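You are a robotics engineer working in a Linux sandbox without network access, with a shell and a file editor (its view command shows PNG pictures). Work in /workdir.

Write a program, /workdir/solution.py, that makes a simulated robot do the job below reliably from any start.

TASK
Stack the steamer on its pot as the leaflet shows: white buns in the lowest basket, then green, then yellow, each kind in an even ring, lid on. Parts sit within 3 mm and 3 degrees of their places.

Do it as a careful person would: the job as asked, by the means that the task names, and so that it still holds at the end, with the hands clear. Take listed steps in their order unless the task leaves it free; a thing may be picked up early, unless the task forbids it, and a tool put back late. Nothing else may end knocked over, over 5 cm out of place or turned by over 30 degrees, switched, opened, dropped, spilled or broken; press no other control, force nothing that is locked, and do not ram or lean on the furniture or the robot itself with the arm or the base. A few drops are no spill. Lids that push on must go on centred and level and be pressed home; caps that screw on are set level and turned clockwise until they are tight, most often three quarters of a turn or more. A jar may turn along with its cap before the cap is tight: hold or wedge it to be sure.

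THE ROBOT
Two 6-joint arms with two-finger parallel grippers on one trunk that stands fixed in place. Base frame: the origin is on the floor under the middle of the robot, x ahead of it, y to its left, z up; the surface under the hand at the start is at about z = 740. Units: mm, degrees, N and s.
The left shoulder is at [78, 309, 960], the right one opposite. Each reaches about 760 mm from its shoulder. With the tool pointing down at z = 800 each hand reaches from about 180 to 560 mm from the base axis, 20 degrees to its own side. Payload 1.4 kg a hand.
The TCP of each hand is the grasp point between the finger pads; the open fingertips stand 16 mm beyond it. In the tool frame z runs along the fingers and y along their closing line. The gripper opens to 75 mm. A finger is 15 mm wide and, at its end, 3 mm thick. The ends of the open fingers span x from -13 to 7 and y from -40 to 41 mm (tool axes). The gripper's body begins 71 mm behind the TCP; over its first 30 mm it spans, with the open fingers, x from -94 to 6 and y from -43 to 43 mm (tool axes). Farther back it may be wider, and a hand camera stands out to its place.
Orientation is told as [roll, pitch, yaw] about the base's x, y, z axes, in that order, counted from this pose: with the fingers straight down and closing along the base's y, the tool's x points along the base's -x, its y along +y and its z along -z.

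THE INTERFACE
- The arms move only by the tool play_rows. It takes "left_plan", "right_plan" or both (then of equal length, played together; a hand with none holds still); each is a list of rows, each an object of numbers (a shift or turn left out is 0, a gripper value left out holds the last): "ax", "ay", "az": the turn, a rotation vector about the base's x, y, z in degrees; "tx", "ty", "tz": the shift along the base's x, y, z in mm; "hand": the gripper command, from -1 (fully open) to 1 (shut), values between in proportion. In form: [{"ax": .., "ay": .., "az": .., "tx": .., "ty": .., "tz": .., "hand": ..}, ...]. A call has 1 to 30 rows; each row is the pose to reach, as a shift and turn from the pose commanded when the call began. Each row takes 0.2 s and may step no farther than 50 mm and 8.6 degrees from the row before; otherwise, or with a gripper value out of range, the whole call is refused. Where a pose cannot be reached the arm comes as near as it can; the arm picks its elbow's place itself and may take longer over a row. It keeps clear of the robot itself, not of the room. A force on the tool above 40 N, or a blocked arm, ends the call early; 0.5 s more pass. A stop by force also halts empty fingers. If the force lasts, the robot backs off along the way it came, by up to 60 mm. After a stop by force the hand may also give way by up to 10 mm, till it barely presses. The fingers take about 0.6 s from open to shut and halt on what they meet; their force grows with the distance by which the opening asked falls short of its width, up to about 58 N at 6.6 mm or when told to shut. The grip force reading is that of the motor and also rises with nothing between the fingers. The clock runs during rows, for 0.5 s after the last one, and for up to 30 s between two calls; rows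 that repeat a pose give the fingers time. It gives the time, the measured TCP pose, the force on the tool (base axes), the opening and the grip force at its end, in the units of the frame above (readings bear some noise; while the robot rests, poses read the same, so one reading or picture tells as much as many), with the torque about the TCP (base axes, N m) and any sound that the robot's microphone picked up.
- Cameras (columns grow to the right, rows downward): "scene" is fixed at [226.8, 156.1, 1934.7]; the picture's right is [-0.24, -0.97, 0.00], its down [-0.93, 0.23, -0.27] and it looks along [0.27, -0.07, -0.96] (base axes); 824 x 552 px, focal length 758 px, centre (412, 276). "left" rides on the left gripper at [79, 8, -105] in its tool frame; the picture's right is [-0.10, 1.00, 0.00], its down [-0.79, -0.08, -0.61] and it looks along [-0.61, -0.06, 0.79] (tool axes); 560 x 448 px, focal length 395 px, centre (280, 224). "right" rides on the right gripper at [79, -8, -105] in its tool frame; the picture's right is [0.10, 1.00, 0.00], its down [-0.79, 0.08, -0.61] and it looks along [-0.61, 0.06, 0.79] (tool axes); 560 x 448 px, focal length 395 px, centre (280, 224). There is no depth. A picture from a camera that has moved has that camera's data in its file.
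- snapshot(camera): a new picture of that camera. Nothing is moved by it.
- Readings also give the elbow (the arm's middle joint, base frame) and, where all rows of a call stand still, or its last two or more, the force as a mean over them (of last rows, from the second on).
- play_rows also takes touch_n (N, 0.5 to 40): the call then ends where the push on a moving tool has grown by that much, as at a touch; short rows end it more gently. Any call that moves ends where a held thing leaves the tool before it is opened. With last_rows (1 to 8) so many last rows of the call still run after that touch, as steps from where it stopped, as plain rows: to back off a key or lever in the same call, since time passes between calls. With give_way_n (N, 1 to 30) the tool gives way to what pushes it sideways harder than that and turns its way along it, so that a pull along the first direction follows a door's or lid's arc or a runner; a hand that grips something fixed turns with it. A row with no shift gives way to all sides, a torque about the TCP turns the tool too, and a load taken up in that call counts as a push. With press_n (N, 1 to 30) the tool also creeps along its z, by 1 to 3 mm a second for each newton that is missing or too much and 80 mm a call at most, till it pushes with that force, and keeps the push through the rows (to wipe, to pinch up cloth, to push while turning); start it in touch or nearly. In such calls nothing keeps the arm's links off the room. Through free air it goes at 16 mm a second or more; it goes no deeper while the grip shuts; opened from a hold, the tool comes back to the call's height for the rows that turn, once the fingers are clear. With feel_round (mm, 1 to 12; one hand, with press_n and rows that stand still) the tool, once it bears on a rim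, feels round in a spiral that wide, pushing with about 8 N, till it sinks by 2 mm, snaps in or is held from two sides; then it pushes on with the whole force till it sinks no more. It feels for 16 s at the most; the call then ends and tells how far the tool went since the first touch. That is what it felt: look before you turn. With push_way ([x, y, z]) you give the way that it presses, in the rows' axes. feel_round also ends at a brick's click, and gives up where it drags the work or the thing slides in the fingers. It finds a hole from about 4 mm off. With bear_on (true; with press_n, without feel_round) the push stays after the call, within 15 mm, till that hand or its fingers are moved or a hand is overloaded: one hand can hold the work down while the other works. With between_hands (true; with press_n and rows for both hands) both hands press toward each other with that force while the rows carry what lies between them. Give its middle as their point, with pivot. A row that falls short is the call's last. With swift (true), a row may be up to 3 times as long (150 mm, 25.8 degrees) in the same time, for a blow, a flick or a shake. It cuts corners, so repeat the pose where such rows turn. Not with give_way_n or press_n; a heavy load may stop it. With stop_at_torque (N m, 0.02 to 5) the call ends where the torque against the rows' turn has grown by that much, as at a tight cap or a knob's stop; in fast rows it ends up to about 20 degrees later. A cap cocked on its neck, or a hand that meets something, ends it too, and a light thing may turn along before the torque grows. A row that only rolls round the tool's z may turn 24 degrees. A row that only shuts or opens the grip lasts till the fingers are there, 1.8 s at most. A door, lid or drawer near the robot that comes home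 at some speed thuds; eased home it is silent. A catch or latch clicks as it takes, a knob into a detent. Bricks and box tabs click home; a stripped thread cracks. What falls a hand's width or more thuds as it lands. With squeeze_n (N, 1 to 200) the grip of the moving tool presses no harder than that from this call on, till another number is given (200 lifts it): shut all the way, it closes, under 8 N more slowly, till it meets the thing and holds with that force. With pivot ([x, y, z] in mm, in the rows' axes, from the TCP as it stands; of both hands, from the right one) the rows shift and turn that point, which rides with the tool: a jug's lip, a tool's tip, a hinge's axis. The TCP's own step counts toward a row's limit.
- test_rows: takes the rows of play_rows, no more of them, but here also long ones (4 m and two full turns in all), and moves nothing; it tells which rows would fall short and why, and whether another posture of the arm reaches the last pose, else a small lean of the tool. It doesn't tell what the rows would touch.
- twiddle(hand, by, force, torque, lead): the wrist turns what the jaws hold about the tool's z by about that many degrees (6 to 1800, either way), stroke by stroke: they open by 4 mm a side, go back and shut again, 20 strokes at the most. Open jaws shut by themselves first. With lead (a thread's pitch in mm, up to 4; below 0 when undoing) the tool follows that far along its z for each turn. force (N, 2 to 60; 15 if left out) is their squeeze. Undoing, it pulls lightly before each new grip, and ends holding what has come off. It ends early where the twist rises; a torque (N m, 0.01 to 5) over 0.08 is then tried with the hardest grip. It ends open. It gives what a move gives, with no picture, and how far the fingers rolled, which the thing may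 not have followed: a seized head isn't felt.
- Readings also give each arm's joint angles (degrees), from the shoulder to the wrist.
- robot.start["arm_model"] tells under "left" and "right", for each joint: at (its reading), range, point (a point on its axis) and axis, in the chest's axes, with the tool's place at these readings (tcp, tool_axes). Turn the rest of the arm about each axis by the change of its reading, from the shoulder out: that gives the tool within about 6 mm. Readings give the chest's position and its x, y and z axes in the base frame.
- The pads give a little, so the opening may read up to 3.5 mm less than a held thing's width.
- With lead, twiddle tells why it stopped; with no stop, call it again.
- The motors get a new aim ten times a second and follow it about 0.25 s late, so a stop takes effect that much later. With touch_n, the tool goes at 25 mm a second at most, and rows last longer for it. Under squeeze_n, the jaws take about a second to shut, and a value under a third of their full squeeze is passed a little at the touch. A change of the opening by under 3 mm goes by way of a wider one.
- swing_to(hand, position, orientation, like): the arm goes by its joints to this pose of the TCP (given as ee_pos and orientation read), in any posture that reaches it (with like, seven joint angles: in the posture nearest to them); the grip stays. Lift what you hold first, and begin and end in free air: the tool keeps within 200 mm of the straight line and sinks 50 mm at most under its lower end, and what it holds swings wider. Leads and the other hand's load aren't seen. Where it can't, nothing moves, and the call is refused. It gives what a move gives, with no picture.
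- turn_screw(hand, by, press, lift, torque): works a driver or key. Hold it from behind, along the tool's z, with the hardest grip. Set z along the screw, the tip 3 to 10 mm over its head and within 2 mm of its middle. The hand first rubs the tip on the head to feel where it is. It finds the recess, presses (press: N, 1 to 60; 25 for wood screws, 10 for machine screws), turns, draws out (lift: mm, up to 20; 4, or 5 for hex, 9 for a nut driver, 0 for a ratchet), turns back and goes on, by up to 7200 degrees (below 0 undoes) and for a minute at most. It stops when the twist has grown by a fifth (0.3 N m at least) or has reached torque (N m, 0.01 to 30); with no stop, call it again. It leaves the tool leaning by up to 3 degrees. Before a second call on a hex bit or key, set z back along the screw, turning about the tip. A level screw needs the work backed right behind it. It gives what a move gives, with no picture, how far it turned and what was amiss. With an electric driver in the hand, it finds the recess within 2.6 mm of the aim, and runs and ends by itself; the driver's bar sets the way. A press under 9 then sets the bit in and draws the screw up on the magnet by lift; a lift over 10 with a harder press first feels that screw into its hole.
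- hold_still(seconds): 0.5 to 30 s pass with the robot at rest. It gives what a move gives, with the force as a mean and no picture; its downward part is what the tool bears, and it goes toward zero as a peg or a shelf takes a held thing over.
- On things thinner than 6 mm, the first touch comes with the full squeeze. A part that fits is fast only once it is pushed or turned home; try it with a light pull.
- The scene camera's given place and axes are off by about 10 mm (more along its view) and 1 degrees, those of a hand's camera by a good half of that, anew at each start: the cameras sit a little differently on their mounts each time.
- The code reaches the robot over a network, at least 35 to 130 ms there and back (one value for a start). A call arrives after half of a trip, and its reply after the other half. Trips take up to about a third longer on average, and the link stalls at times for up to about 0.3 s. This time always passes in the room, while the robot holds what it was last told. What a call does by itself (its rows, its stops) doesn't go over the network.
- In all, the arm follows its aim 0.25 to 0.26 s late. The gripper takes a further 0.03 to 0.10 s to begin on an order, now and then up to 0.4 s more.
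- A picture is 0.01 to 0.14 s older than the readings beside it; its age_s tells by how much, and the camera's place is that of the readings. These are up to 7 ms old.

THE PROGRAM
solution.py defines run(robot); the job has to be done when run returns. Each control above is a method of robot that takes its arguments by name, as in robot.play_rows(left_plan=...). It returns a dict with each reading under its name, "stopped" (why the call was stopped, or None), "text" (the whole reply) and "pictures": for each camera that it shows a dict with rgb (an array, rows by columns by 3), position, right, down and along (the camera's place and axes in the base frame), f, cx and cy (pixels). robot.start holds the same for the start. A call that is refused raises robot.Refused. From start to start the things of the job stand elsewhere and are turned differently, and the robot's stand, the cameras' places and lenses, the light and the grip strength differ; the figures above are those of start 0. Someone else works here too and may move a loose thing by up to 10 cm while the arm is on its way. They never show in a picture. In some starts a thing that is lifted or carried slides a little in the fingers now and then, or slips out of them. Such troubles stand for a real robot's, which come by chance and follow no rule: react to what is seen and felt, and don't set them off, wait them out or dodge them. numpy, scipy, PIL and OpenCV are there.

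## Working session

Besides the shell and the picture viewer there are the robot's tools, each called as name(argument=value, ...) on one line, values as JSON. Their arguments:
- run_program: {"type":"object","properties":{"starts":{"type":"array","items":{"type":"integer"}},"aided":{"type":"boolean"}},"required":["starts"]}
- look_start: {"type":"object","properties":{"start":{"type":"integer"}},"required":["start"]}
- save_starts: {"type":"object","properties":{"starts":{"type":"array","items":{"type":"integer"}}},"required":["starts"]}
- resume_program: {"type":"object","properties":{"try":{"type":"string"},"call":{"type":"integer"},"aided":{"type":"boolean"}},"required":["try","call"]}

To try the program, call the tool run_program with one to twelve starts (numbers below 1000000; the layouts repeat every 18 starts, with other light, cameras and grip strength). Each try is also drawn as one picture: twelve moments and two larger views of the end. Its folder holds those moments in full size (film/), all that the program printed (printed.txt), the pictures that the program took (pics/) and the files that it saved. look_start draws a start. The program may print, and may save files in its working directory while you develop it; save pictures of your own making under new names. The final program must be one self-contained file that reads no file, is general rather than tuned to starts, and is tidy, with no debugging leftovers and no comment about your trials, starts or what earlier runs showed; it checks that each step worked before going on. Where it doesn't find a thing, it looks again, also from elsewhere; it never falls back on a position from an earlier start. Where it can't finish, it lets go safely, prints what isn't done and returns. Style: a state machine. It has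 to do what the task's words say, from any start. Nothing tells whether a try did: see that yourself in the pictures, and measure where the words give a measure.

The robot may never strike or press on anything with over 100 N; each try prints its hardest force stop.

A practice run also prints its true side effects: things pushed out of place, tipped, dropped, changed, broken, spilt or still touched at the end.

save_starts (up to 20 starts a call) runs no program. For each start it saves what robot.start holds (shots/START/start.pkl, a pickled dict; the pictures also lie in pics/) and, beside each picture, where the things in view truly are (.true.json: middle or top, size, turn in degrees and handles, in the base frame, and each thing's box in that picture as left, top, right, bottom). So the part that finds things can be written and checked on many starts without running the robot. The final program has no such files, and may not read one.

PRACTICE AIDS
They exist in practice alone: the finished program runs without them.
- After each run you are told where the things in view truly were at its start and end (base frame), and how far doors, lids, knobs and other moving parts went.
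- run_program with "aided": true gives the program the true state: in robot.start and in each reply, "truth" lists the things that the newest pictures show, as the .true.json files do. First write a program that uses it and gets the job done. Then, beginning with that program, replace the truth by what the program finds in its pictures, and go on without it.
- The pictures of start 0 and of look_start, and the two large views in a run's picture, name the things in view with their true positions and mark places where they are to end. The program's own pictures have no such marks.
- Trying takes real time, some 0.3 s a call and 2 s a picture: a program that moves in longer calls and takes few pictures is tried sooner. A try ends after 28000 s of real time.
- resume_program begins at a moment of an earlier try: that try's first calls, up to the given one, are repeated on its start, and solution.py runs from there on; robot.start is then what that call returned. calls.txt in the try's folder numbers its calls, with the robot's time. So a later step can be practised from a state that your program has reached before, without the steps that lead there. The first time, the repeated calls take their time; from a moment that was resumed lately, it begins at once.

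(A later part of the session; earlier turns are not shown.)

```bash
cd /workdir && cat dev/src/d_arm.py dev/src/e_hand.py
```

```text
# ---------------------------------------------------------------- the arms

class Kinematics:
    """An arm as a swing, three pitch joints, a side joint and a roll; works on arrays of poses."""

    def __init__(self, model, chest):
        used = [0, 1, 3, 4, 5, 6]
        points = np.array(model["point"])[used] + chest
        axes = unit(np.array(model["axis"])[used])
        tool = Rotation.from_matrix(np.array(model["tool_axes"]).T).as_matrix()
        tcp = np.array(model["tcp"]) + chest
        wrist = points[4] + axes[4] * ((points[5] - points[4]) @ axes[4])
        self.base = np.r_[points[0, :2], points[1, 2]]
        self.shoulder = np.linalg.norm(points[1] - self.base)
        self.links = np.linalg.norm(np.diff(np.vstack([points[1:4], wrist]), axis=0), axis=1)
        self.tcp = (tcp - wrist) @ tool
        angles = self.angles(tcp, tool)[0]
        swung = about(2, angles[0])
        own = [UP] + [swung[:, 1]] * 3 + [swung @ about(1, angles[1:4].sum())[:, 0], tool[:, 2]]
        travel = np.array(model["range"])[used] - np.array(model["at"])[used, None]
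        self.limits = np.sort(angles[:, None] + np.sign((axes * own).sum(1))[:, None] * travel)
        self.limits += [2.0, -2.0]
        self.limits[2] = ELBOW_RANGE

    def angles(self, position, axes):
        """The joint angles for a tool pose, and the millimetres of reach that are left."""
        wrist = position - axes @ self.tcp - self.base
        swing = np.degrees(np.arctan2(wrist[..., 1], wrist[..., 0]))
        local = about(2, -swing) @ axes
        pitch = np.arctan2(local[..., 0, 2], local[..., 2, 2]) % (2 * np.pi)
        upper, fore, last = self.links
        out = np.hypot(wrist[..., 0], wrist[..., 1]) - self.shoulder - last * np.sin(pitch)
        up = wrist[..., 2] - last * np.cos(pitch)
        span = np.hypot(out, up)
        bend = np.arccos(np.clip((span ** 2 - upper ** 2 - fore ** 2) / (2 * upper * fore), -1, 1))
        lift = np.arctan2(out, up) - np.arctan2(fore * np.sin(bend), upper + fore * np.cos(bend))
        others = [lift, bend, pitch - lift - bend, -np.arcsin(local[..., 1, 2]),
                  np.arctan2(local[..., 1, 0], local[..., 1, 1])]
        return np.stack([swing] + [np.degrees(a) for a in others], -1), upper + fore - span

    def reaches(self, positions, axes):
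        angles = self.angles(positions, axes)[0]
        return ((angles > self.limits[:, 0] - 1.5) & (angles < self.limits[:, 1] + 1.5)).all(-1)

    def chain(self, angles):
        """Shoulder, elbow, forearm's end, wrist and TCP, with the tool's axes."""
        swung = about(2, angles[..., 0])
        points = [self.base + self.shoulder * swung[..., 0]]
        for k, length in enumerate(self.links):
            link = swung @ about(1, angles[..., 1:k + 2].sum(-1))
            points.append(points[-1] + length * link[..., 2])
        axes = link @ about(0, angles[..., 4]) @ about(2, angles[..., 5])
        return np.stack(points + [points[-1] + axes @ self.tcp], -2), axes

    def weights(self, angles):
        """The torques of the arm's own weight on the pitch and side joints, in N m."""
        points, axes = self.chain(angles)
        shoulder, elbow, end, wrist, _ = np.moveaxis(points, -2, 0)
        middles = [(shoulder + elbow) / 2, (elbow + end) / 2, wrist, wrist + 75 * axes[..., 2]]
        swung = about(2, angles[..., 0])
        side = (swung @ about(1, angles[..., 1:4].sum(-1)))[..., 0]
        joints = [(shoulder, swung[..., 1]), (elbow, swung[..., 1]), (end, swung[..., 1]), (wrist, side)]
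        return np.stack([sum((np.cross(middle - point, -0.0098 * mass * UP) * axis).sum(-1)
                             for middle, mass in list(zip(middles, LINK_MASSES))[k:])
                         for k, (point, axis) in enumerate(joints)], -1)


class Belief:
    """A Kalman filter over the arms' errors and the places of the things."""

    def __init__(self):
        self.mean, self.cov = np.zeros(0), np.zeros((0, 0))

    def add(self, mean, spread):
        indices = len(self.mean) + np.arange(len(mean))
        self.mean, self.cov = np.r_[self.mean, mean], np.pad(self.cov, (0, len(mean)))
        self.loosen(indices, spread)
        return indices

    def loosen(self, indices, spread):
        self.cov[indices, indices] += np.square(spread)

    def fade(self, indices, kept, spread):
        """Forgets part of what is known of errors that wander."""
        self.mean[indices] *= kept
        self.cov[indices] *= kept[:, None]
        self.cov[:, indices] *= kept
        self.loosen(indices, spread * np.sqrt(1 - kept ** 2))

    def correct(self, indices, misfit, noise, gate=np.inf):
        """Takes in a measurement unless its surprise, which is returned, passes the gate.

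        misfit maps rows of the indexed values to rows of differences that should be zero.
        """
        start = values = self.mean[indices]
        nudges = np.vstack([np.zeros(len(indices)), 1e-3 * np.eye(len(indices))])
        for _ in range(2):
            rows = misfit(values + nudges)
            slopes = (rows[1:] - rows[0]).T / 1e-3
            error = rows[0] + slopes @ (start - values)
            shared = self.cov[:, indices] @ slopes.T
            weight = np.linalg.inv(slopes @ shared[indices] + noise)
            step = -shared @ weight @ error
            values = start + step[indices]
        surprise = float(error @ weight @ error)
        if surprise < gate:
            self.mean = self.mean + step
            self.cov = self.cov - shared @ weight @ shared.T
            self.cov = (self.cov + self.cov.T) / 2
        return surprise


class ArmModel:
    """Where a tool truly is, given its joint readings and the believed errors.

    The errors are joint offsets, their wandering part, sag per N m, the mount's
    tilt and shift, and a twist of the tool.
    """

    WANDER = np.array([0.07, 0.07, 0.09, 0.13, 0.13, 0.13])

    def __init__(self, kinematics, belief, angles):
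        self.kinematics, self.belief, self.angles_seen = kinematics, belief, angles
        self.indices = belief.add(np.r_[np.zeros(12), 0.1, 0.2, 0.7, 0.7, np.zeros(8)],
                                  np.r_[2.5, 2.5, 2.5, 3.5, 2.5, 2.5, self.WANDER, 0.1, 0.15, 0.5, 0.5,
                                        0.6, 1.0, 25, 25, 25, 0.6, 0.6, 0.6])
        read = kinematics.chain(angles)[0][-1]
        belief.correct(self.indices, lambda errors: self.tool(angles, errors)[0] - read, 12.0 ** 2 * np.eye(3))

    def arrive(self, angles):
        self.belief.fade(self.indices[6:12], np.exp(-(abs(angles - self.angles_seen) + 0.3) / 15), self.WANDER)
        self.angles_seen = angles

    def doubt(self):
        self.belief.loosen(self.indices[6:12], 3 * self.WANDER)

    @staticmethod
    def _frames(errors):
        return (about(0, errors[..., 16]) @ about(1, errors[..., 17]),
                about(0, errors[..., 21]) @ about(1, errors[..., 22]) @ about(2, errors[..., 23]))

    def links(self, angles, errors=None):
        """The true points of the chain and the true axes of the tool."""
        errors = self.belief.mean[self.indices] if errors is None else errors
        true = angles + errors[..., :6] + errors[..., 6:12]
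        true[..., 1:5] += errors[..., 12:16] * self.kinematics.weights(angles)
        points, axes = self.kinematics.chain(true)
        (tilt, twist), base = self._frames(errors), self.kinematics.base
        return base + (points - base) @ np.swapaxes(tilt, -1, -2) + errors[..., None, 18:21], tilt @ axes @ twist

    def tool(self, angles, errors=None):
        points, axes = self.links(angles, errors)
        return points[..., -1, :], axes

    def solve(self, position, axes):
        """The readings at which the tool truly has a pose, and the room left to reach and joint limits."""
        errors, kinematics = self.belief.mean[self.indices], self.kinematics
        tilt, twist = self._frames(errors)
        true, spare = kinematics.angles(kinematics.base + (position - errors[18:21] - kinematics.base) @ tilt,
                                        tilt.T @ axes @ twist.T)
        sagged = true - errors[:6] - errors[6:12]
        angles = sagged.copy()
        for _ in range(2):
            angles[..., 1:5] = sagged[..., 1:5] - errors[12:16] * kinematics.weights(angles)
        room = np.minimum(angles - kinematics.limits[:, 0], kinematics.limits[:, 1] - angles)
        return angles, np.minimum(spare, room.min(-1))


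# ---------------------------------------------------------------- the hands

class Trouble(Exception):
    """A step did not go as planned."""


def finger_points(width):
    """Points on the outside of both fingers, in the tool's frame."""
    z = np.array([16, 11, 5, -2, -9, -15, -21, -27, -33, -39, -46, -58.0])
    near = np.interp(-z, [-16, 11, 46, 58], [2.6, 7.5, 21.5, 24])
    far = np.interp(-z, [-16, 29, 35, 45], [-8, -45, -55, -81])
    rows = [np.c_[6 + share * (far - 6), width / 2 + near + share * (1.2 - 0.45 * near), z]
            for share in (0, 0.33, 0.66, 1)]
    half = np.vstack(rows + [np.c_[far, np.full(len(z), width / 2), z][:8]])
    return np.vstack([half, half * [1, -1, 1]])


def rim_points(radius, height, count=24):
    return radius * heading(np.arange(count) * 360.0 / count) + height * UP


def silhouette(kind):
    """Points whose hull is a part, about its middle."""
    if kind in OUTLINES:
        return np.vstack([rim_points(radius, height - BUN_MIDDLE, 12) for radius, height in OUTLINES[kind][::2]])
    points = np.vstack([rim_points(BASKET_RIM[1], height) for height in (0, FOOT - MIDDLES[kind])]
                       + [rim_points(BASKET_RIM[0], -MIDDLES[kind])])
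    return np.vstack([points, rim_points(24, LID_HEIGHT - LID_EDGE, 8)]) if kind == "lid" else points


class Hold:
    """A part in a hand: its middle and the axes that are to be level when it is set down, in the tool's frame.

    A tipped bun may not come quite upright with these; tip is its own axis among them.
    """

    def __init__(self, kind, middle, axes, tip, doubted):
        self.kind, self.middle, self.axes, self.tip, self.doubted = kind, middle, axes, tip, doubted
        self.cov = np.diag([1.1, 0.5, 1.1]) ** 2

    def points(self):
        return self.middle + silhouette(self.kind) @ (self.axes @ tilt_to(self.tip)).T

    def measure(self, view):
        """Updates the hold from a view posed in the tool's frame; returns whether the part showed."""
        return self._measure_bun(view) if self.kind in OUTLINES else self._measure_round(view)

    def _measure_bun(self, view):
        fit = find_held_bun(view, self.kind, self.middle, self.axes @ self.tip)
        dbg('  hold', self.kind, self.middle.round(1), 'fit', fit.origin.round(1), round(fit.support, 2), round(fit.seen, 2))  #DBG
        if fit.support < 0.55 or fit.seen < 0.25:
            return False
        sight, change = fit.origin - view.position, fit.origin - self.middle
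        noise = (np.linalg.inv(fit.information[:3, :3] + 1e-3 * np.eye(3)) + np.outer(sight, sight) * 0.025 ** 2
                 + 0.3 * np.eye(3))
        if change @ np.linalg.solve(self.cov + noise, change) > 9:
            self.cov = self.cov + np.diag([25.0, 0.5, 25.0])
        gain = self.cov @ np.linalg.inv(self.cov + noise)
        self.middle, self.cov = self.middle + gain @ change, self.cov - gain @ self.cov + 0.1 * np.eye(3)
        return True

    def _measure_round(self, view):
        fit = find_held(view, self.kind, self.middle, self.axes[:, 2])
        dbg('  hold', self.kind, self.middle.round(1), 'fit', fit.origin.round(1), 'tilt', np.degrees(fit.axis - self.axes[:, 2]).round(1), round(fit.support, 2), round(fit.seen, 2))  #DBG
        if fit.support < 0.66:
            return False
        level = tilt_to(fit.axis)
        yaw, before = YAW_FINDERS[self.kind](view, fit), bearing(self.axes[:, 0] @ level)
        dbg('  hold yaw', None if yaw is None else round(wrap(yaw - before, 180), 1))  #DBG
        self.middle = fit.origin
        self.axes = level @ about(2, before + (0 if yaw is None else wrap(yaw - before, 180)))
        return True


class Hand:
    """One arm with its gripper and its camera."""

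    def __init__(self, robot, name, belief):
        start = robot.start
        self.robot, self.name, self.hold, self.greys, self.solids = robot, name, None, [], []
        self.kinematics = Kinematics(start["arm_model"][name], np.array(start["chest position"]))
        self._note(start)
        self.commanded = self.read
        self.model = ArmModel(self.kinematics, belief, self.angles)
        view = View(start["pictures"][name])
        self.given_mount = (view.position - self.read[0]) @ self.read[1], self.read[1].T @ view.axes
        self.mount, self.mount_support = self.given_mount, 0.0
        self.calibrate(start["pictures"][name])

    def _note(self, reply):
        orientation = Rotation.from_euler("xyz", reply[self.name + "_orientation"], degrees=True)
        self.read = np.array(reply[self.name + "_ee_pos"]), orientation.as_matrix() @ TOOL_DOWN
        self.width = reply[self.name + "_gripper_width"]

    @property
    def angles(self):
        return self.kinematics.angles(*self.read)[0]

    @property
    def pose(self):
        return self.model.tool(self.angles)

    @property
    def parking(self):
        swing, *rest = PARKING
        return self.posture(np.sign(self.kinematics.base[1]) * swing, *rest)

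    def posture(self, swing, radius, z, lean):
        position = self.kinematics.base * [1, 1, 0] + radius * heading(swing) + z * UP
        return self.kinematics.angles(position, tool_axes(swing, lean))[0]

    def make_room_for(self, other):
        """Notes the solids that stand for both arms' bases and for the other arm where it parks."""
        links = other.kinematics.chain(other.parking)[0]
        self.solids = [(hand.kinematics.base, -99, 75, 1030, 0) for hand in (self, other)]
        self.solids += [(links[index], -99, radius, 1400, 0) for index, radius in ((1, 65), (2, 70), (4, 95))]

    def calibrate(self, picture):
        """Learns the table's grey and, from the fingers, how the camera sits."""
        view = View(picture)
        self.greys.append(view.grey)
        if self.mount_support < 0.9:
            view.position, view.axes = self.given_mount
            position, axes, support = fit_mount(view, self.width)
            if support > max(self.mount_support, 0.5):
                self.mount, self.mount_support = (position, axes), support

    def view(self, calibrating=False):
        """A new picture, with the hand masked out."""
        picture = self.robot.snapshot(camera=self.name)["pictures"][self.name]
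        if calibrating:
            self.calibrate(picture)
        view = View(picture, np.median(self.greys, axis=0))
        axes = view.axes @ self.given_mount[1].T
        self.read = view.position - axes @ self.given_mount[0], axes
        self.model.arrive(self.angles)
        view.position, view.axes = self.mount
        view.hide(*hand_hulls(self.width))
        self.aim(view)
        return view

    def camera(self, angles, errors=None):
        position, axes = self.model.tool(angles, errors)
        return position + axes @ self.mount[0], axes @ self.mount[1]

    def aim(self, view):
        view.position, view.axes = self.camera(self.angles)

    def take_hold(self, thing, upright):
        """Notes how a thing lies in the fingers that have just shut on it, and what is to be upright of it."""
        position, axes = self.pose
        middle = (thing.middle - position) @ axes
        own = axes.T @ tilt_to(upright) @ about(2, thing.yaw)
        middle[1] = {"basket": np.sign(middle[1]) * (BASKET_RIM[1] - 3.2),
                     "lid": (LID_EDGE - LID_BAR) * own[1, 2]}.get(thing.kind, 6 * own[1, 2])
        self.hold = Hold(thing.kind, middle, own, thing.axis @ axes @ own, thing.doubted or thing.tipped)

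    def holds(self):
        return self.width > (20 if self.hold.kind in OUTLINES else 1.5)

    def see_hold(self, view):
        """Measures the held part in a view and masks it out; returns whether it showed."""
        view.position, view.axes = self.mount
        shown = self.hold.measure(view)
        view.hide(self.hold.points())
        self.aim(view)
        return shown

    def body(self, angles, widths, hold=None):
        """Balls that cover the hand at these openings, the forearm and a held part, with the robot's solids."""
        camera = self.mount[0] + self.mount[1] @ [0, 2, -13]
        balls = [(x, y, -86, 16) for x in (-9, -44, -79) for y in (-34, 0, 34)]
        balls += [(-44, 0, -125, 40), (-44, 0, -166, 48), (*camera, 12.5)]
        balls += [(*camera + self.mount[1] @ corner, 3) for corner in product((-8.5, 8.5), repeat=3)]
        balls += [(*camera + share * ([-44, 0, -140] - camera), 7) for share in (0.16, 0.27, 0.38, 0.49)]
        points = np.vstack([finger_points(width) for width in np.ravel(widths)] + ([hold.points()] if hold else []))
        balls = np.vstack([np.pad(points, ((0, 0), (0, 1))), balls])
        links, axes = self.model.links(angles)
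        forearm = links[..., 2:3, :] + np.array([[0], [0.3], [0.6]]) * (links[..., 1:2, :] - links[..., 2:3, :])
        points = links[..., 4:, :] + balls[:, :3] @ np.swapaxes(axes, -1, -2)
        return np.concatenate([points, forearm], -2), np.r_[balls[:, 3], 50, 45, 45], self.solids

    def play(self, positions, axes, **options):
        """Plays poses as the arm reads them; returns False where the call was cut short."""
        for first in range(0, len(positions), 30):
            part = slice(first, first + 30)
            shifts = np.c_[positions[part] - self.commanded[0], rotvec_of(axes[part] @ self.commanded[1].T)]
            rows = [dict(zip(("tx", "ty", "tz", "ax", "ay", "az"), row)) for row in shifts.tolist()]
            reply = self.robot.play_rows(**{self.name + "_plan": rows}, **options)
            self._note(reply)
            self.commanded = positions[part][-1], axes[part][-1]
            if reply["stopped"] or "out of reach" in reply["text"]:
                dbg('CUT', self.name, reply["stopped"], [l for l in reply["text"].splitlines() if 'reach' in l], self.lag())  #DBG
                self.commanded = self.read
                return False
            if self.lag() > 30:
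                dbg('CUT lag', self.lag())  #DBG
                return False
        return True

    def lag(self):
        return np.linalg.norm(self.commanded[0] - self.read[0])

    def follow(self, path):
        """Moves along a list of joint readings, gently at both ends."""
        points, axes = self.kinematics.chain(path)
        turns = np.linalg.norm(rotvec_of(axes[1:] @ np.swapaxes(axes[:-1], 1, 2)), axis=1)
        steps = np.maximum(np.linalg.norm(np.diff(points[:, -1], axis=0), axis=1) / 36, turns / 7.5)
        length = np.r_[0, np.cumsum(steps + 1e-6)]
        speeds = np.ones(int(length[-1]) + 3)
        speeds[[0, 1, -2, -1]] *= 0.4, 0.8, 0.7, 0.3
        marks = np.r_[np.cumsum(speeds) / speeds.sum(), 1] * length[-1]
        points, axes = self.kinematics.chain(np.stack([np.interp(marks, length, joint) for joint in path.T], -1))
        if not self.play(points[:, -1], axes):
            return False
        # In free air the tool trails its command only by the joints' friction.
        lag, twist = self.commanded[0] - self.read[0], rotvec_of(self.commanded[1] @ self.read[1].T)
        self.commanded = self.read[0] + np.clip(lag, -8, 8), turn(np.clip(twist, -2, 2)) @ self.read[1]
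        return True

    def slide(self, position, axes, step=15.0, gain=1.0, rests=0, **options):
        """Moves the tool straight by what separates it from a true pose, as far as the arm reaches."""
        points, goal = self.kinematics.chain(self.model.solve(position, axes)[0])
        shift, twist = gain * (points[-1] - self.read[0]), gain * rotvec_of(goal @ self.read[1].T)

        def poses(shares):
            return self.commanded[0] + shares[:, None] * shift, turn(shares[:, None] * twist) @ self.commanded[1]

        shares = np.linspace(0, 1, 41)
        share = shares[self.kinematics.reaches(*poses(shares))].max(initial=0)
        if share < 1: dbg('  SHORT', share)  #DBG
        count = int(share * max(np.linalg.norm(shift) / step, np.linalg.norm(twist) / 4)) + 1
        shares = share * np.minimum(np.arange(1, count + rests + 1) / count, 1)
        played = share > 0 and self.play(*poses(shares), **options)
        dbg('  slide', np.round(shift, 1), np.round(twist, 1), 'err', np.round(self.pose[0] - position, 1), 'lag', np.round(self.commanded[0] - self.read[0], 1))  #DBG
        return played

    def settle(self, position, axes, across=0.6, up=1.0, tries=6, point=np.zeros(3), rests=0):
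        """Corrects the arm's friction till a point of the tool is in place; returns what is left."""
        for attempt in range(tries):
            self.slide(position, axes, gain=0.75 if attempt else 1.0, rests=rests)
            now = self.pose
            error = now[0] + now[1] @ point - position - axes @ point
            if (np.hypot(*error[:2]) < across and abs(error[2]) < up) or self.lag() > 12:
                break
        return error

    def grip(self, width, **options):
        row = {"hand": float(np.clip(1 - width / 37.5, -1, 1))}
        self._note(self.robot.play_rows(**{self.name + "_plan": [row]}, **options))
```

```bash
cd /workdir && cat dev/src/f_world.py
```

```text
# ---------------------------------------------------------------- the things on the table

class Thing:
    """A part whose middle (for the round parts, that of the top edge) and heading the belief tracks.

    A bun is doubted while it may be a false find or may lie tipped.
    """

    def __init__(self, belief, kind, middle):
        self.belief, self.kind, self.axis = belief, kind, UP
        self.failed_grips, self.plain_headings, self.sightings, self.doubted = [], 0, 0, False
        self.indices = belief.add(np.r_[middle, 0], [100, 100, 30, 500])

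    @property
    def middle(self):
        return self.belief.mean[self.indices[:3]]

    @property
    def yaw(self):
        return self.belief.mean[self.indices[3]]

    @property
    def tipped(self):
        return self.kind in OUTLINES and self.axis[2] < 1

    def apart(self, point):
        return np.linalg.norm((self.middle - point)[..., :2], axis=-1)

    def suppose(self, middle, yaw):
        """Takes in where a hand has just left it."""
        self.belief.correct(self.indices, lambda values: values - np.r_[middle, yaw], np.diag([4, 4, 3, 6.0]) ** 2)

    def stands_at(self, z, spread):
        """Takes in the height of the surface under it; returns whether that agrees with the pictures."""
        middle = z + height_of_middle(self.kind, self.axis)
        return self.belief.correct(self.indices[2:3], lambda values: values - middle, np.eye(1) * spread ** 2, 12) < 12


class Sighting:
    """A fit in its camera's own frame, so that it stays true while the belief changes."""

    def __init__(self, hand, view, kind, fit, yaw=None):
        self.hand, self.angles, self.kind = hand, hand.angles, kind
        self.place, self.axis = (fit.origin - view.position) @ view.axes, fit.axis @ view.axes
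        self.heading = None if yaw is None else heading(yaw) @ view.axes
        self.plain = self.place[2] < 330 and unit(view.position - fit.origin)[2] > 0.65
        size = 3 if kind in OUTLINES else 6
        frame = np.kron(np.eye(size // 3), view.axes)
        known = fit.information[:size, :size] + np.diag([1e-3, 1e-3, 1e-3, 1, 1, 1][:size])
        self.noise = frame.T @ np.linalg.inv(known) @ frame + np.diag(([0.04] * 3 + [3e-6] * 3)[:size])
        self.noise[:3, :3] += np.outer(self.place, self.place) * (0.008 if kind in OUTLINES else 0.002) ** 2

    @property
    def middle(self):
        position, axes = self.hand.camera(self.angles)
        return position + axes @ self.place

    @property
    def upward(self):
        return self.hand.camera(self.angles)[1] @ self.axis

    def correct(self, thing, gate=25.0):
        """Corrects the belief by this sighting of a thing, unless the two disagree."""
        level = len(self.noise) == 6 and thing.axis[2] == 1
        size = 6 if level else 3

        def misfit(values):
            position, axes = self.hand.camera(self.angles, values[:, :-4])
            shift = np.einsum("ni,nij->nj", values[:, -4:-1] - position, axes) - self.place
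            return np.c_[shift, np.cross(self.axis, axes[:, 2])] if level else shift

        def misturn(values):
            way = self.hand.camera(self.angles, values[:, :-4])[1] @ self.heading
            turned = np.degrees(np.arctan2(way[:, 1], way[:, 0])) - values[:, -1]
            return (wrap(turned[0], 180) + wrap(turned - turned[0], 180))[:, None]

        indices = np.r_[self.hand.model.indices, thing.indices]
        surprise = thing.belief.correct(indices, misfit, self.noise[:size, :size], gate)
        if surprise > gate:
            dbg('   surprise', thing.kind, np.round(thing.middle, 1), np.round(self.middle - thing.middle, 1), round(surprise), np.round(self.upward, 3))  #DBG
            return False
        thing.sightings += 1
        if self.heading is not None:
            noise = np.eye(1) * (0.3 if self.plain else 4.0) ** 2
            thing.plain_headings += self.plain
            if thing.belief.correct(indices, misturn, noise, 20) > 20:
                dbg('   turned', thing.kind, thing.yaw, misturn(thing.belief.mean[indices][None]))  #DBG
                thing.belief.loosen(thing.indices[3:], 20.0)
                thing.belief.correct(indices, misturn, noise)
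        return True


def outside(beyond, above):
    """Distance from a solid, given how far beside it and how far above it a point is."""
    return np.hypot(np.maximum(beyond, 0), np.maximum(above, 0)) + np.minimum(np.maximum(beyond, above), 0)


class World:
    """What is known of the table: trays, loose things, and the top part of the stack."""

    CELL = 4.0
    CELLS = np.stack(np.broadcast_arrays(np.arange(100, 900, CELL)[None], np.arange(-720, 860, CELL)[:, None],
                                         TABLE_Z + TRAY_HEIGHT / 2), -1)

    def __init__(self):
        self.belief = Belief()
        self.things, self.trays = [], []
        self.top, self.layers = None, 0
        self.table = np.zeros(self.CELLS.shape[:2])

    def of_kind(self, kind):
        return [thing for thing in self.things if thing.kind == kind and thing is not self.top]

    def add(self, kind, middle):
        self.things.append(Thing(self.belief, kind, middle))
        return self.things[-1]

    def in_stack(self, point):
        return self.top is not None and self.top.apart(point) < BASKET_RIM[0]

    def shortfall(self, kind):
        """How many parts of a kind that are not covered yet have no known place."""
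        counts = {bun: count for bun, count, _ in LAYERS[max(self.layers - 1, 0):]}
        counts.update(pot=self.top is None, basket=len(LAYERS) - self.layers, lid=self.layers <= len(LAYERS))
        return max(counts.get(kind, 0), 0) - len(self.of_kind(kind))

    def missing(self):
        return [kind for kind in MIDDLES if self.shortfall(kind) > 0]

    def pile_on(self, thing):
        """Makes a part the top of the stack and forgets what it covers."""
        self.things = [other for other in self.things if other is thing or not self.in_stack(other.middle)]
        self.top, self.layers = thing, self.layers + 1

    @contextmanager
    def leaving_out(self, thing):
        """Has the pictures not matched with a thing that may be covered."""
        self.things.remove(thing)
        try:
            yield
        finally:
            self.things.append(thing)

    # -- surfaces

    def map_surfaces(self, views):
        """Finds the trays and the bare table in several views."""
        tray, table, weight = np.zeros((3,) + self.table.shape)
        for view in views:
            light, red, yellow = np.moveaxis(view.sample(view.colours, view.project(self.CELLS)), -1, 0)
            sure = view.sees(self.CELLS) * (np.linalg.norm(self.CELLS - view.position, axis=-1) / 400) ** -4
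            tray += sure * ((red < -0.09) & (abs(yellow) < 0.2))
            table += sure * ((abs(red) < 0.07) & (abs(yellow) < 0.12) & (light > -0.7))
            weight += sure
        self.table = table / (weight + 0.02)
        votes = ((tray - table) / (weight + 0.02)).astype(np.float32)
        side, pivot = int(TRAY_SIDE / self.CELL), (votes.shape[1] / 2, votes.shape[0] / 2)
        self.trays = []
        while len(self.trays) < 2:
            options = []
            for yaw in np.arange(-45, 45, 1.0):
                back = cv2.getRotationMatrix2D(pivot, -yaw, 1.0)
                back[:, 2] -= back[:, :2] @ [100, 0]
                turned = cv2.warpAffine(votes, back, (votes.shape[1] + 200, votes.shape[0]),
                                        flags=cv2.INTER_LINEAR | cv2.WARP_INVERSE_MAP)
                _, best, _, at = cv2.minMaxLoc(cv2.blur(turned, (side, side)))
                options.append((best, yaw, back @ np.r_[at, 1]))
            best, yaw, at = max(options, key=lambda option: option[0])
            if best < 0.08:
                break
            self.trays.append((self.CELLS[0, 0] + np.r_[at * self.CELL, 0], about(2, yaw)))
            votes[self.beyond_tray(self.CELLS, self.trays[-1]) < 15] = -1

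    @staticmethod
    def beyond_tray(points, tray):
        return abs((points - tray[0]) @ tray[1][:, :2]).max(-1) - TRAY_SIDE / 2

    def surface(self, point):
        """The height of what a thing stands on at a place, and how sure that is."""
        if self.in_stack(point):
            return self.top.middle[2] - BASKET_DEPTH, 0.6
        beyond = min((self.beyond_tray(point, tray) for tray in self.trays), default=0.0)
        if abs(beyond) < 8:
            return TABLE_Z + TRAY_FLOOR / 2, 2.5
        return TABLE_Z + TRAY_FLOOR * (beyond < 0), 0.5

    def bare(self, point, radius):
        """Whether a part of some radius can stand at a place on the table or on a tray."""
        beyond = min((self.beyond_tray(point, tray) for tray in self.trays), default=np.inf)
        near = np.linalg.norm((self.CELLS - point)[..., :2], axis=-1) < radius + 23
        return beyond < -radius - 22 or (beyond > radius + 15 and self.table[near].mean() > 0.7)

    def by_leaflet(self, points):
        """Whether points lie where the leaflet may stand, which leans back behind the pot."""
        pots = [self.top] if self.top else self.of_kind("pot")
        x, y, z = np.moveaxis(points - (np.r_[pots[0].middle[:2], TABLE_Z] if pots else np.inf), -1, 0)
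        return (x > 150 + 0.3 * z) & (abs(y) < 360) & (z < 330)

    def solids(self, without):
        """Upright rings and discs as (centre, inner radius, outer radius, top, rounding)."""
        for thing in self.things:
            middle = thing.middle
            if thing is without:
                continue
            if thing.kind == "yellow" or thing.tipped:
                yield middle, -99, 11, middle[2] + 11, 5
            elif thing.kind in OUTLINES:
                yield middle, -99, 0, middle[2] - 2.5, 16.8
            elif thing.kind == "basket":
                yield middle, *BASKET_RIM, middle[2], 0
            elif thing.kind == "lid":
                yield middle, -99, BASKET_RIM[1], middle[2] + 4, 0
                yield middle, -99, 24, middle[2] + LID_HEIGHT - LID_EDGE, 0
            if thing.kind == "pot" or thing is self.top:
                yield middle, *POT_RIM, TABLE_Z + POT_HEIGHT, 0
                for side in (-12, 12, 168, 192):
                    yield middle + 92 * heading(thing.yaw + side), -99, 18, TABLE_Z + POT_HEIGHT - POT_HANDLE_DROP, 5

    def clearance(self, points, radii, arms, without=None):
        """The least distance of each set of balls from the things; flat surfaces count as twice as far."""
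        trunk = outside(points[..., 0] - TRUNK_FRONT, abs(points[..., 1]) - TRUNK_SIDE) - radii
        plate = outside(outside(points[..., 0] - PLATE_FRONT, abs(points[..., 1]) - PLATE_SIDE),
                        abs(points[..., 2] - PLATE_TOP + PLATE_THICKNESS / 2) - PLATE_THICKNESS / 2) - radii - 12
        gaps = np.minimum(np.minimum(trunk, plate), 2 * (points[..., 2] - TABLE_Z - radii))
        low, high = (bound(points.reshape(-1, 3), axis=0) for bound in (np.min, np.max))
        for tray in self.trays:
            beyond = self.beyond_tray(points, tray)
            floor = 2 * (outside(beyond, points[..., 2] - TABLE_Z - TRAY_FLOOR) - radii)
            rim = outside(abs(beyond + 4) - 5, points[..., 2] - TABLE_Z - TRAY_HEIGHT) - radii
            gaps = np.minimum(gaps, np.minimum(floor, rim))
        for centre, inner, outer, top, rounding in [*arms, *self.solids(without)]:
            if np.all(abs(np.clip(centre, low, high) - centre)[:2] < outer + 60) and low[2] < top + 80:
                radius = np.hypot(points[..., 0] - centre[0], points[..., 1] - centre[1])
                beyond = np.maximum(inner - radius, radius - outer)
                gaps = np.minimum(gaps, outside(beyond, points[..., 2] - top) - rounding - radii)
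        return gaps.min(-1)

    # -- seeing

    def hidden(self, eyes, points):
        """Whether the stack stands between eyes and points beside it."""
        if self.top is None:
            return np.zeros(np.broadcast(eyes, points).shape[:-1], bool)
        line = points + np.linspace(0, 1, 30)[:, None, None] * (eyes - points)
        blocked = (self.top.apart(line) < POT_RIM[1] + 10) & (line[..., 2] < self.top.middle[2])
        return blocked.any(0) & (self.top.apart(points) > POT_RIM[1] + 10)

    def shows(self, view, points):
        """Whether a view would show buns at these points well."""
        whole = view.sees(points[:, None] + rim_points(25, 0, 6)).all(1)
        return whole & (np.linalg.norm(points - view.position, axis=1) < 450) & ~self.hidden(view.position, points)

    def see(self, hand, view, wide=False, lost=()):
        """Updates the belief from a view; returns the things that it shows. Buns of lost kinds may lie tipped."""
        sightings = []
        for thing in self.things:
            if thing.kind in RIMS and view.sees(thing.middle + rim_points(BASKET_RIM[1], 0)).mean() > 0.3:
                sightings += self._sight_known(hand, view, thing)
        if wide:
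            sightings += self._sight_others(hand, view, sightings)
        seen = self._take_in(view, sightings)
        hand.aim(view)

        def in_the_open(point):
            return (130 < point[0] < 800 and np.linalg.norm(point - view.position) < 650
                    and all(thing.apart(point) > 70 for thing in self.things if thing.kind in RIMS))

        seen += self._take_in(view, [Sighting(hand, view, kind, fit) for kind in OUTLINES for fit in find_buns(
            view, kind, TABLE_Z + TRAY_FLOOR / 2, in_the_open, self.of_kind(kind), kind in lost)])
        hand.aim(view)
        return seen

    def see_inside(self, hand, view, kind, lost):
        """Updates the buns of a kind in the top basket; returns those that the view shows."""
        view.keep(self.top.middle + rim_points(BASKET_RIM[0] + 1, 0, 48))
        fits = find_buns(view, kind, self.top.middle[2] - BASKET_DEPTH, self.in_stack, self.of_kind(kind),
                         kind in lost, 0.1, 0.4)
        return self._take_in(view, [Sighting(hand, view, kind, fit) for fit in fits])

    @staticmethod
    def _rim(view, kind, middle, axis, least_seen):
        fit = fit_rim(view, RIMS[kind], middle, axis, 14.0)
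        if fit.seen < least_seen or fit.support < 0.74:
            return None
        rim = circle(view, fit, np.mean(RIMS[kind]))[0]
        yellow = np.median(view.sample(view.colours, view.project(rim))[view.sees(rim), 2])
        return fit if (yellow < 0.11) == (kind == "pot") else None

    def _sight_known(self, hand, view, thing):
        fit = self._rim(view, thing.kind, thing.middle, thing.axis, 0.28)
        if fit is None or abs(fit.origin[2] - thing.middle[2]) > 20:
            return []
        return [Sighting(hand, view, thing.kind, fit, YAW_FINDERS[thing.kind](view, fit))]

    def _sight_others(self, hand, view, known):
        """Searches the whole view for the stack's top, for baskets and for the lid."""
        top = (self.top.kind, self.top.middle[2]) if self.top else ("pot", TABLE_Z + POT_HEIGHT)
        found = []
        for kind, z in [top] + [(kind, TABLE_Z + TRAY_FLOOR / 2 + MIDDLES[kind]) for kind in ("basket", "lid")]:
            spots = islice(rim_spots(view, RIMS[kind], z, view.on_plane(np.array([280, 150.0]), z), 280), 40)
            for spot in islice((spot for spot in spots if all(
                    np.linalg.norm((spot - other.middle)[:2]) > 100 for other in known + found)), 5):
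                fit = self._rim(view, kind, spot, UP, 0.5)
                if fit and abs(fit.origin[2] - z) < 35 and (kind == "lid") == (weave_yaw(view, fit) is not None):
                    found.append(Sighting(hand, view, kind, fit, YAW_FINDERS[kind](view, fit)))
        return found

    def _take_in(self, view, sightings):
        """Matches sightings with known things, the nearest first; the others are moved or new things."""
        seen, doubtful = [], []

        def nearest(sighting):
            middle = sighting.middle
            return min(((np.linalg.norm((thing.middle - middle) * [1, 1, 2]), index)
                        for index, thing in enumerate(self.things)
                        if thing.kind == sighting.kind and thing not in seen), default=(np.inf, 0))

        while sightings:
            sighting = min(sightings, key=nearest)
            sightings.remove(sighting)
            distance, index = nearest(sighting)
            if distance < 60 and sighting.correct(self.things[index]):
                seen.append(self.things[index])
            else:
                doubtful.append(sighting)
        for sighting in doubtful:
            distance, index = nearest(sighting)
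            thing = self.things[index] if distance < 110 else None
            known = thing and (thing.kind in RIMS or distance < 24
                               or (self.shortfall(thing.kind) <= 0 and view.sees(thing.middle[None]).all()
                                   and self.in_stack(thing.middle) == self.in_stack(sighting.middle)))
            if known:
                dbg('   moved', thing.kind, thing.middle.round(1), sighting.middle.round(1))  #DBG
                self._doubt(thing, sighting.hand, distance)
            else:
                thing = self.add(sighting.kind, sighting.middle)
            thing.doubted |= thing.kind in OUTLINES and not (known and distance < 12)
            placed = self._place(thing, sighting)
            if known or (placed and all(other is thing or np.linalg.norm(other.middle - thing.middle) > 20
                                        for other in self.of_kind(thing.kind))):
                seen.append(thing)
            else:
                self.things.remove(thing)
        return seen

    def _doubt(self, thing, hand, distance):
        """Opens the belief to a thing that shows that far from its place; a slight miss may be the arm's."""
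        if thing is not self.top:
            self.belief.loosen(thing.indices, [30, 30, 5, distance])
        elif distance < 6:
            self.belief.loosen(thing.indices, [1.5, 1.5, 0, 0.5])
            hand.model.doubt()
        else:
            self.things = [other for other in self.things if other is thing or not self.in_stack(other.middle)]
            self.belief.loosen(thing.indices, [30, 30, 0, distance])
            hand.model.doubt()

    def _place(self, thing, sighting):
        """Sets a new or moved thing by a sighting; returns whether such a thing can be there."""
        least_tilt = 45.0 if thing.kind in OUTLINES else 1.5
        tilted = sighting.upward[2] < np.cos(np.radians(least_tilt)) and self.trays and thing.kind != "pot"
        thing.axis = sighting.upward if tilted and thing is not self.top else UP
        if not sighting.correct(thing):
            return False
        if thing.kind == "pot":
            return thing.stands_at(TABLE_Z, 0.3)
        if thing.kind in RIMS and (thing.axis[2] < 1 or self.in_stack(thing.middle)):
            return True
        z, spread = self.surface(thing.middle)
        return thing.stands_at(z, spread + 1.5 * thing.doubted)
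```

```bash
cd /workdir && cat dev/src/g_plan.py dev/src/z_dev.py dev/layouts.py dev/lib.py dev/build.py
```

```text
# ---------------------------------------------------------------- planning

YAWS = np.arange(0, 360, 6.0)[:, None]
OPEN_TO_TAKE = {"white": 50.0, "green": 50.0, "yellow": 48.0, "basket": 22.0, "lid": 30.0}
OPEN_TO_LEAVE = {"white": 40.0, "green": 40.0, "yellow": 40.0, "basket": 22.0, "lid": 30.0}
GRIPPED = {"white": 33.0, "green": 33.0, "yellow": 31.0, "basket": 6.0, "lid": 8.0}
SQUEEZE = {"white": 10, "green": 10, "yellow": 10, "basket": 40, "lid": 40}


def grips(kind, yaw):
    """Ways to hold an upright part, by tool heading and variant: TCP from its middle, tool axes, awkwardness."""
    if kind == "lid":
        lean, roll = (grid.ravel() for grid in np.meshgrid(np.arange(-15, 31, 5.0), np.arange(-40, 41, 5.0)))
        axes = tool_axes(yaw + np.array([[90.0], [-90.0]]), lean, roll)
        return (LID_BAR - LID_EDGE) * UP - axes @ PADS, axes, 0.03 * abs(lean) + 0.03 * abs(roll)
    if kind == "basket":
        lean, side = (grid.ravel() for grid in np.meshgrid(np.arange(10, 36, 5.0), [1, -1]))
        axes = tool_axes(YAWS, lean)
        depth = 22.0
        pad_middle = depth * (np.tan(np.radians(39.5 - lean)) - np.tan(np.radians(lean))) / 2
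        offsets = (np.mean(BASKET_RIM) * side[:, None] * axes[..., 1] - depth * UP - axes @ [-1, 0, 16]
                   - pad_middle[:, None] * heading(YAWS))
        return offsets, axes, 0.06 * abs(lean - 20)
    rolls = [0.0] if kind == "yellow" else [0.0, -7, 7]
    lean, roll = (grid.ravel() for grid in np.meshgrid(np.r_[-35, -30, -23, -16, -10:46:5, 48:59:2.5], rolls))
    axes = tool_axes(YAWS, lean, roll)
    offsets = (WAISTS[kind] - BUN_MIDDLE) * UP - axes @ [0, 0, 10.5]
    lowest = (axes[..., 2, :] @ finger_points(OPEN_TO_TAKE[kind]).T).min(-1) + offsets[..., 2] + BUN_MIDDLE
    offsets[..., 2] += np.maximum(2.8 - lowest, 0)
    return offsets, axes, 0.02 * abs(lean - 10) + 0.1 * np.maximum(-10 - lean, 0)


def rate(world, hand, positions, axes, widths, rise, without):
    """Merit and clearance of tool poses that are reached from straight above."""
    angles, ease = hand.model.solve(positions, axes)
    ease = np.minimum(ease, hand.model.solve(positions + rise * UP, axes)[1])
    clear = np.full(ease.shape, -99.0)
    reached = ease > 1
    if reached.any():
        clear[reached] = world.clearance(*hand.body(angles[reached], widths), without)
    merit = -6 * np.exp(-clear / 2.5) - 4 * np.exp(-np.maximum(ease, 0) / 8) - 0.004 * abs(angles[..., 5])
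    return merit, clear


def rise_at(world, kind, point):
    """How far above its place a part is brought before it is lowered."""
    if kind not in OUTLINES:
        return 26.0
    return BASKET_DEPTH + 10 if world.in_stack(point) else 40.0


def opening_at(world, kind, point):
    return OPEN_TO_LEAVE[kind] + 2 if kind in OUTLINES and world.in_stack(point) else OPEN_TO_TAKE[kind]


def plan_grip(world, hand, thing, middle, goal, goal_yaw, least, upright):
    """The best grip on a thing at middle with which it can be set down at goal, a given line of it being upright.

    It is the TCP from the middle, the tool's axes and that line, or None.
    """
    kind = thing.kind
    offsets, axes, awkward = grips(kind, thing.yaw)
    tilt = tilt_to(upright)
    taking, clear = rate(world, hand, middle + offsets @ tilt.T, tilt @ axes,
                         (opening_at(world, kind, middle), GRIPPED[kind]), rise_at(world, kind, middle), thing)
    taking[clear < least] = -np.inf
    failures = sum(np.einsum("...ij,ij", tilt @ axes, failed) > 2.7 for failed in thing.failed_grips)
    taking -= np.where(failures > 1, np.inf, 5 * failures)
    if kind in OUTLINES:
        askew = abs((tilt @ axes)[..., 1] @ thing.axis)
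        taking -= np.where((askew > 0.2) & (upright[2] < 1), np.inf, 9 * askew)
    if np.isinf(taking).all():
        return None
    leaving = []
    for spin in [0] if goal_yaw is None else goal_yaw - thing.yaw + np.array([0, 180]):
        spun = about(2, spin)
        merit, clear = rate(world, hand, goal + offsets @ spun.T + UP, spun @ axes, OPEN_TO_LEAVE[kind],
                            rise_at(world, kind, goal), thing)
        leaving.append(np.where(clear < least, -np.inf, merit))
    total = taking + (leaving[0].max(0) if goal_yaw is None else np.maximum(*leaving)) - awkward
    best = np.unravel_index(np.argmax(total), total.shape)
    return None if np.isinf(total[best]) else (tilt @ offsets[best], tilt @ axes[best], upright)


def plan_set_down(world, hand, goal, goal_yaw):
    """The best heading at which to set the held part down at goal, or None."""
    hold = hand.hold
    yaws = np.arange(0, 360, 3.0) if goal_yaw is None else goal_yaw + np.array([0, 180.0])
    axes = about(2, yaws) @ hold.axes.T
    merit, clear = rate(world, hand, goal + UP - axes @ hold.middle, axes, OPEN_TO_LEAVE[hold.kind],
                        rise_at(world, hold.kind, goal), None)
    merit -= 0.002 * np.linalg.norm(rotvec_of(axes @ hand.pose[1].T), axis=1)
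    best = np.argmax(merit)
    dbg('  set-down yaw', yaws[best], 'clear', clear[best].round(1), 'tool', tool_text(axes[best]))  #DBG
    return yaws[best] if clear[best] > -2 else None


def viewpoint(world, hand, point, distance, slant, way=np.zeros(3)):
    """Readings at which a point shows clear of the fingers, from about that distance, slant and way, or None."""
    yaw, lean, roll, away = (grid.ravel() for grid in np.meshgrid(
        np.arange(0, 360, 10.0), np.arange(-22, 41, 7.0), [0, -12, 12.0], distance * np.array([0.9, 1, 1.15])))
    axes = tool_axes(yaw, lean, roll)
    aside = -0.3 * np.sign(hand.hold.middle[1]) if hand.hold and hand.hold.kind == "basket" else 0.0
    sight = axes @ hand.mount[1] @ unit(np.array([aside, -0.29, 1]))
    angles, ease = hand.model.solve(point - away[:, None] * sight - axes @ hand.mount[0], axes)
    merit = (-abs(np.degrees(np.arccos(-sight[:, 2])) - slant) / 10 - 4 * abs(away / distance - 1)
             - abs(angles - hand.angles).sum(1) / 150 - 9 * world.hidden(point - away[:, None] * sight, point)
             + 3 * sight @ way)
    order = np.flatnonzero(ease > 5)[np.argsort(-merit[ease > 5])][:500]
    if len(order):
        body = hand.body(angles[order], 75.0, hand.hold)
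        order = order[(world.clearance(*body) > 20) & ~world.by_leaflet(body[0]).any(1)]
    return angles[order[0]] if len(order) else None


def peep(world, hand, view, position, axes, up):
    """Readings beside and above a tool pose from which much of the stack's rim shows past the held part, or None."""
    shifts = np.array([far * heading(way) + (up + more) * UP for far in np.arange(0, 201 + up, 15.0)
                       for way in np.arange(0, 360, 20.0) for more in (0, 30, 60)])
    rim = world.top.middle + rim_points(BASKET_RIM[1], 0)
    now = hand.pose
    shown = view.sees(now[0] + (rim - position - shifts[:, None]) @ axes @ now[1].T).mean(1)
    angles, ease = hand.model.solve(position + shifts, np.broadcast_to(axes, (len(shifts), 3, 3)))
    merit = np.minimum(shown, 0.8 if up else 0.55) - np.linalg.norm(shifts, axis=1) / 500
    order = np.flatnonzero((ease > 0.5) & (shown > 0.35))
    order = order[np.argsort(-merit[order])][:60]
    if len(order):
        order = order[world.clearance(*hand.body(angles[order], hand.width, hand.hold)) > 12]
    if len(order): dbg('  peep', shifts[order[0]].round(), shown[order[0]])  #DBG
    return angles[order[0]] if len(order) else None


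def column(hand, angles, top, pull):
    """Readings that raise the tool to a height; it draws in where the reach ends and leans where a joint does."""
    position, axes = hand.model.tool(angles)
    heights = np.linspace(position[2], top, int((top - position[2]) / 25) + 2)[1:]
    inward = unit((hand.kinematics.base - position) * [1, 1, 0])
    stops = position * [1, 1, 0] + heights[:, None, None] * UP + np.arange(0, 300, 8.0)[:, None] * inward
    options = hand.model.solve(stops, axes)[0]
    first = np.argmax(options[..., 2] > ELBOW_RANGE[0], axis=1)
    raised = [*options[np.arange(len(heights)), first], options[-1, first[-1]:][:pull // 8 + 1][-1]]
    return [angles, *np.clip(raised, *hand.kinematics.limits.T)]


def route(world, hand, goal):
    """A path of readings up, across and down that keeps clear of the things."""
    start = hand.angles
    lowest = max(hand.model.tool(angles)[0][2] for angles in (start, goal))
    best, best_score = None, -np.inf
    for rise, pull in [(rise, pull) for rise in (0, 25, 55, 90, 130, 180, 240) for pull in (0, 100)]:
        up, down = (column(hand, angles, lowest + rise, pull) for angles in (start, goal))
        stops = np.array(up + down[::-1])
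        path = np.vstack([np.linspace(a, b, int(abs(b - a).max() / 1.5) + 2)[:-1]
                          for a, b in zip(stops, stops[1:])] + [goal])
        clear = world.clearance(*hand.body(path, hand.width, hand.hold))
        gone = np.r_[0, np.cumsum(np.linalg.norm(np.diff(hand.model.tool(path)[0], axis=0), axis=1))]
        wanted = np.minimum(22, np.minimum(clear[0] + 0.25 * gone, clear[-1] + 0.25 * (gone[-1] - gone)) - 2)
        score = (clear - wanted).min()
        if score > best_score:
            best, best_score = path, score
        if score >= 0:
            break
    if best_score < 0: dbg('  route score', best_score)  #DBG
    return best if best_score > -14 else None


# ---- development only
import pickle as _pickle, time as _time
_LOG = open('debug.txt', 'w'); _CALLS = [0, 0.0, None]; _N = [0]
_NM = {'white': 'pork bun', 'green': 'spinach bun', 'yellow': 'open dumpling', 'pot': 'steamer pot', 'basket': 'bamboo basket', 'lid': 'bamboo lid'}
def dbg(*a):
    print('[%d %.0f %.0f]' % (_CALLS[0], _CALLS[1], _time.process_time()), *a, file=_LOG, flush=True)
def tool_text(axes):
    z, y, x = Rotation.from_matrix(axes @ TOOL_DOWN).as_euler('ZYX', degrees=True)
    return '(%.0f %.0f %.0f)' % (z, -y, x)
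class _Robot:
    def __init__(s, r): s.r = r; s.start = r.start; s.Refused = r.Refused; s.f = open('calls.pkl', 'wb'); _pickle.dump(('start', {}, _plain(r.start)), s.f)
    def __getattr__(s, n):
        def call(**k):
            o = getattr(s.r, n)(**k); _CALLS[0] += 1; _CALLS[1] = o.get('t', _CALLS[1]); _CALLS[2] = o.get('truth', _CALLS[2])
            if 't' in o: _CALLS[3:] = [o]
            if o.get('sound') or 'ound' in o.get('text', ''): dbg('SOUND', [l for l in o['text'].splitlines() if 'ound' in l])
            _pickle.dump((n, k, _plain(o)), s.f); s.f.flush(); return o
        return call
def _plain(o):
    o = dict(o)
    if 'pictures' in o: o['pictures'] = {c: {k: v for k, v in p.items() if k != 'rgb'} for c, p in o['pictures'].items()}
    return o
def dbg_robot(r): return _Robot(r)
_VIEWS = open('views.pkl', 'wb')
def dbg_view(job, view):
    h = job.hand; _N[0] += 1
    _pickle.dump(dict(call=_CALLS[0], hand=h.name, f=view.f, position=view.position, axes=view.axes, grey=view.grey, width=h.width, angles=h.angles, pose=h.pose, mount=h.mount,
        hold=h.hold and dict(h.hold.__dict__), things=[(t.kind, t.middle, t.yaw, t.axis, t is job.world.top) for t in job.world.things], truth=_CALLS[2]), _VIEWS); _VIEWS.flush()
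    job._before = h.pose
def dbg_seen(job, view, seen):
    p, R = job.hand.pose
    dbg(' look', job.hand.name, p.round(0), tool_text(R), 'jump', (p - job._before[0]).round(1), rotvec_of(R @ job._before[1].T).round(1), ''.join(t.kind[0] for t in seen))
    if _CALLS[2]:
        E = []
        for t in seen:
            c = [np.r_[x['centre'][:2], x['foot_top_z'][0] + MIDDLES[t.kind], x['yaw']] for x in _CALLS[2] if x['name'] == _NM[t.kind]]
            if c:
                c = min(c, key=lambda c: np.linalg.norm(c[:3] - t.middle))
                if np.linalg.norm(c[:3] - t.middle) < 40 and job.world.in_stack(t.middle): E.append((t.kind[0], c.tolist(), (t.middle - c[:3]).round(1).tolist()) + ((round(float(wrap(t.yaw - c[3] - 90, 180)), 1),) if t.kind not in OUTLINES else ()))
        if E: dbg('   truth', *E)
def dbg_pose(job, tag, *more):
    h = job.hand; p, R = h.pose; o = _CALLS[3]
    dbg('  ' + tag, p.round(1), tool_text(R), 'w', h.width, o[h.name + '_gripper_force'], 'F', o[h.name + '_wrist_force'], 'lag', (h.commanded[0] - h.read[0]).round(1), *more, *([('held', (p + R @ h.hold.middle).round(1).tolist())] if h.hold else []))
def dbg_world(job):
    for t in job.world.things: dbg('  thing', t.kind, t.middle.round(1), round(t.yaw, 1))
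    dbg('  trays', [(c.round(0).tolist(), round(bearing(m[:, 0]))) for c, m in job.world.trays])
    for h in job.hands.values(): dbg('  errors', h.name, job.world.belief.mean[h.model.indices].round(1).tolist(), h.mount[0].round(1), h.mount_support)
    _pickle.dump(dict(mean=job.world.belief.mean, cov=job.world.belief.cov, things=[(t.kind, t.indices) for t in job.world.things], trays=job.world.trays, table=job.world.table, mounts={n: h.mount for n, h in job.hands.items()}), open('world.pkl', 'wb'))
def dbg_hook(job): pass
def dbg_after(job): pass
import sys; sys.path.insert(0,'/workdir/dev')
from lib import *
NM={'pork bun':'white','spinach bun':'green','open dumpling':'yellow','steamer pot':'pot','bamboo basket':'basket','bamboo lid':'lid','parts tray':'tray'}
def layout(k):
    T=[]
    def add(t):
        if t['name'] in NM and not any(NM[t['name']]==u[0] and np.linalg.norm(np.array(t['centre'])-u[1])<8 for u in T): T.append((NM[t['name']],np.array(t['centre']),t['yaw'],t['foot_top_z'][0]))
    for f in glob.glob('/workdir/shots/%d/pics/*.true.json'%k):
        j=json.load(open(f))
        for t in (j if isinstance(j,list) else j.get('things',j.get('truth',[]))): add(t)
    return T
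if __name__=='__main__':
    print(open(glob.glob('/workdir/shots/0/pics/*.true.json')[0]).read()[:600])
    for k in range(18):
        T=layout(k); print(k,{n:sum(t[0]==n for t in T) for n in NM.values()})
import sys,glob,json,pickle,numpy as np,os
from PIL import Image
def load(upto='y'):
    src=''.join(open(f).read() for f in sorted(glob.glob('/workdir/dev/src/[a-%s]_*.py'%upto)))
    src=''.join(l for l in src.splitlines(True) if '#DBG' not in l)
    g={}; exec(compile(src,'sol','exec'),g); return g
def pic(path):
    j=json.load(open(path[:-4]+'.json')); j['rgb']=np.array(Image.open(path).convert('RGB')); return j
def unpickle(p):
    out=[];f=open(p,'rb')
    while True:
        try: out.append(pickle.load(f))
        except EOFError: return out
def sub(name,a,b,n=1):
    p='/workdir/dev/src/'+name; s=open(p).read(); assert s.count(a)>=1,(name,a); assert n==0 or s.count(a)==1,('many',name,a); open(p,'w').write(s.replace(a,b))
import sys,glob,os
os.chdir('/workdir')
final='final' in sys.argv
src=''.join(open(f).read() for f in sorted(glob.glob('dev/src/[a-y]_*.py')))
if final: src=''.join(l for l in src.splitlines(True) if '#DBG' not in l)
else:
    src+=open('dev/src/z_dev.py').read()
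    for a in sys.argv[1:]: src+='\n'+open(a).read()
open('solution.py','w').write(src);compile(src,'solution.py','exec');print(len(src.splitlines()),'lines')
```

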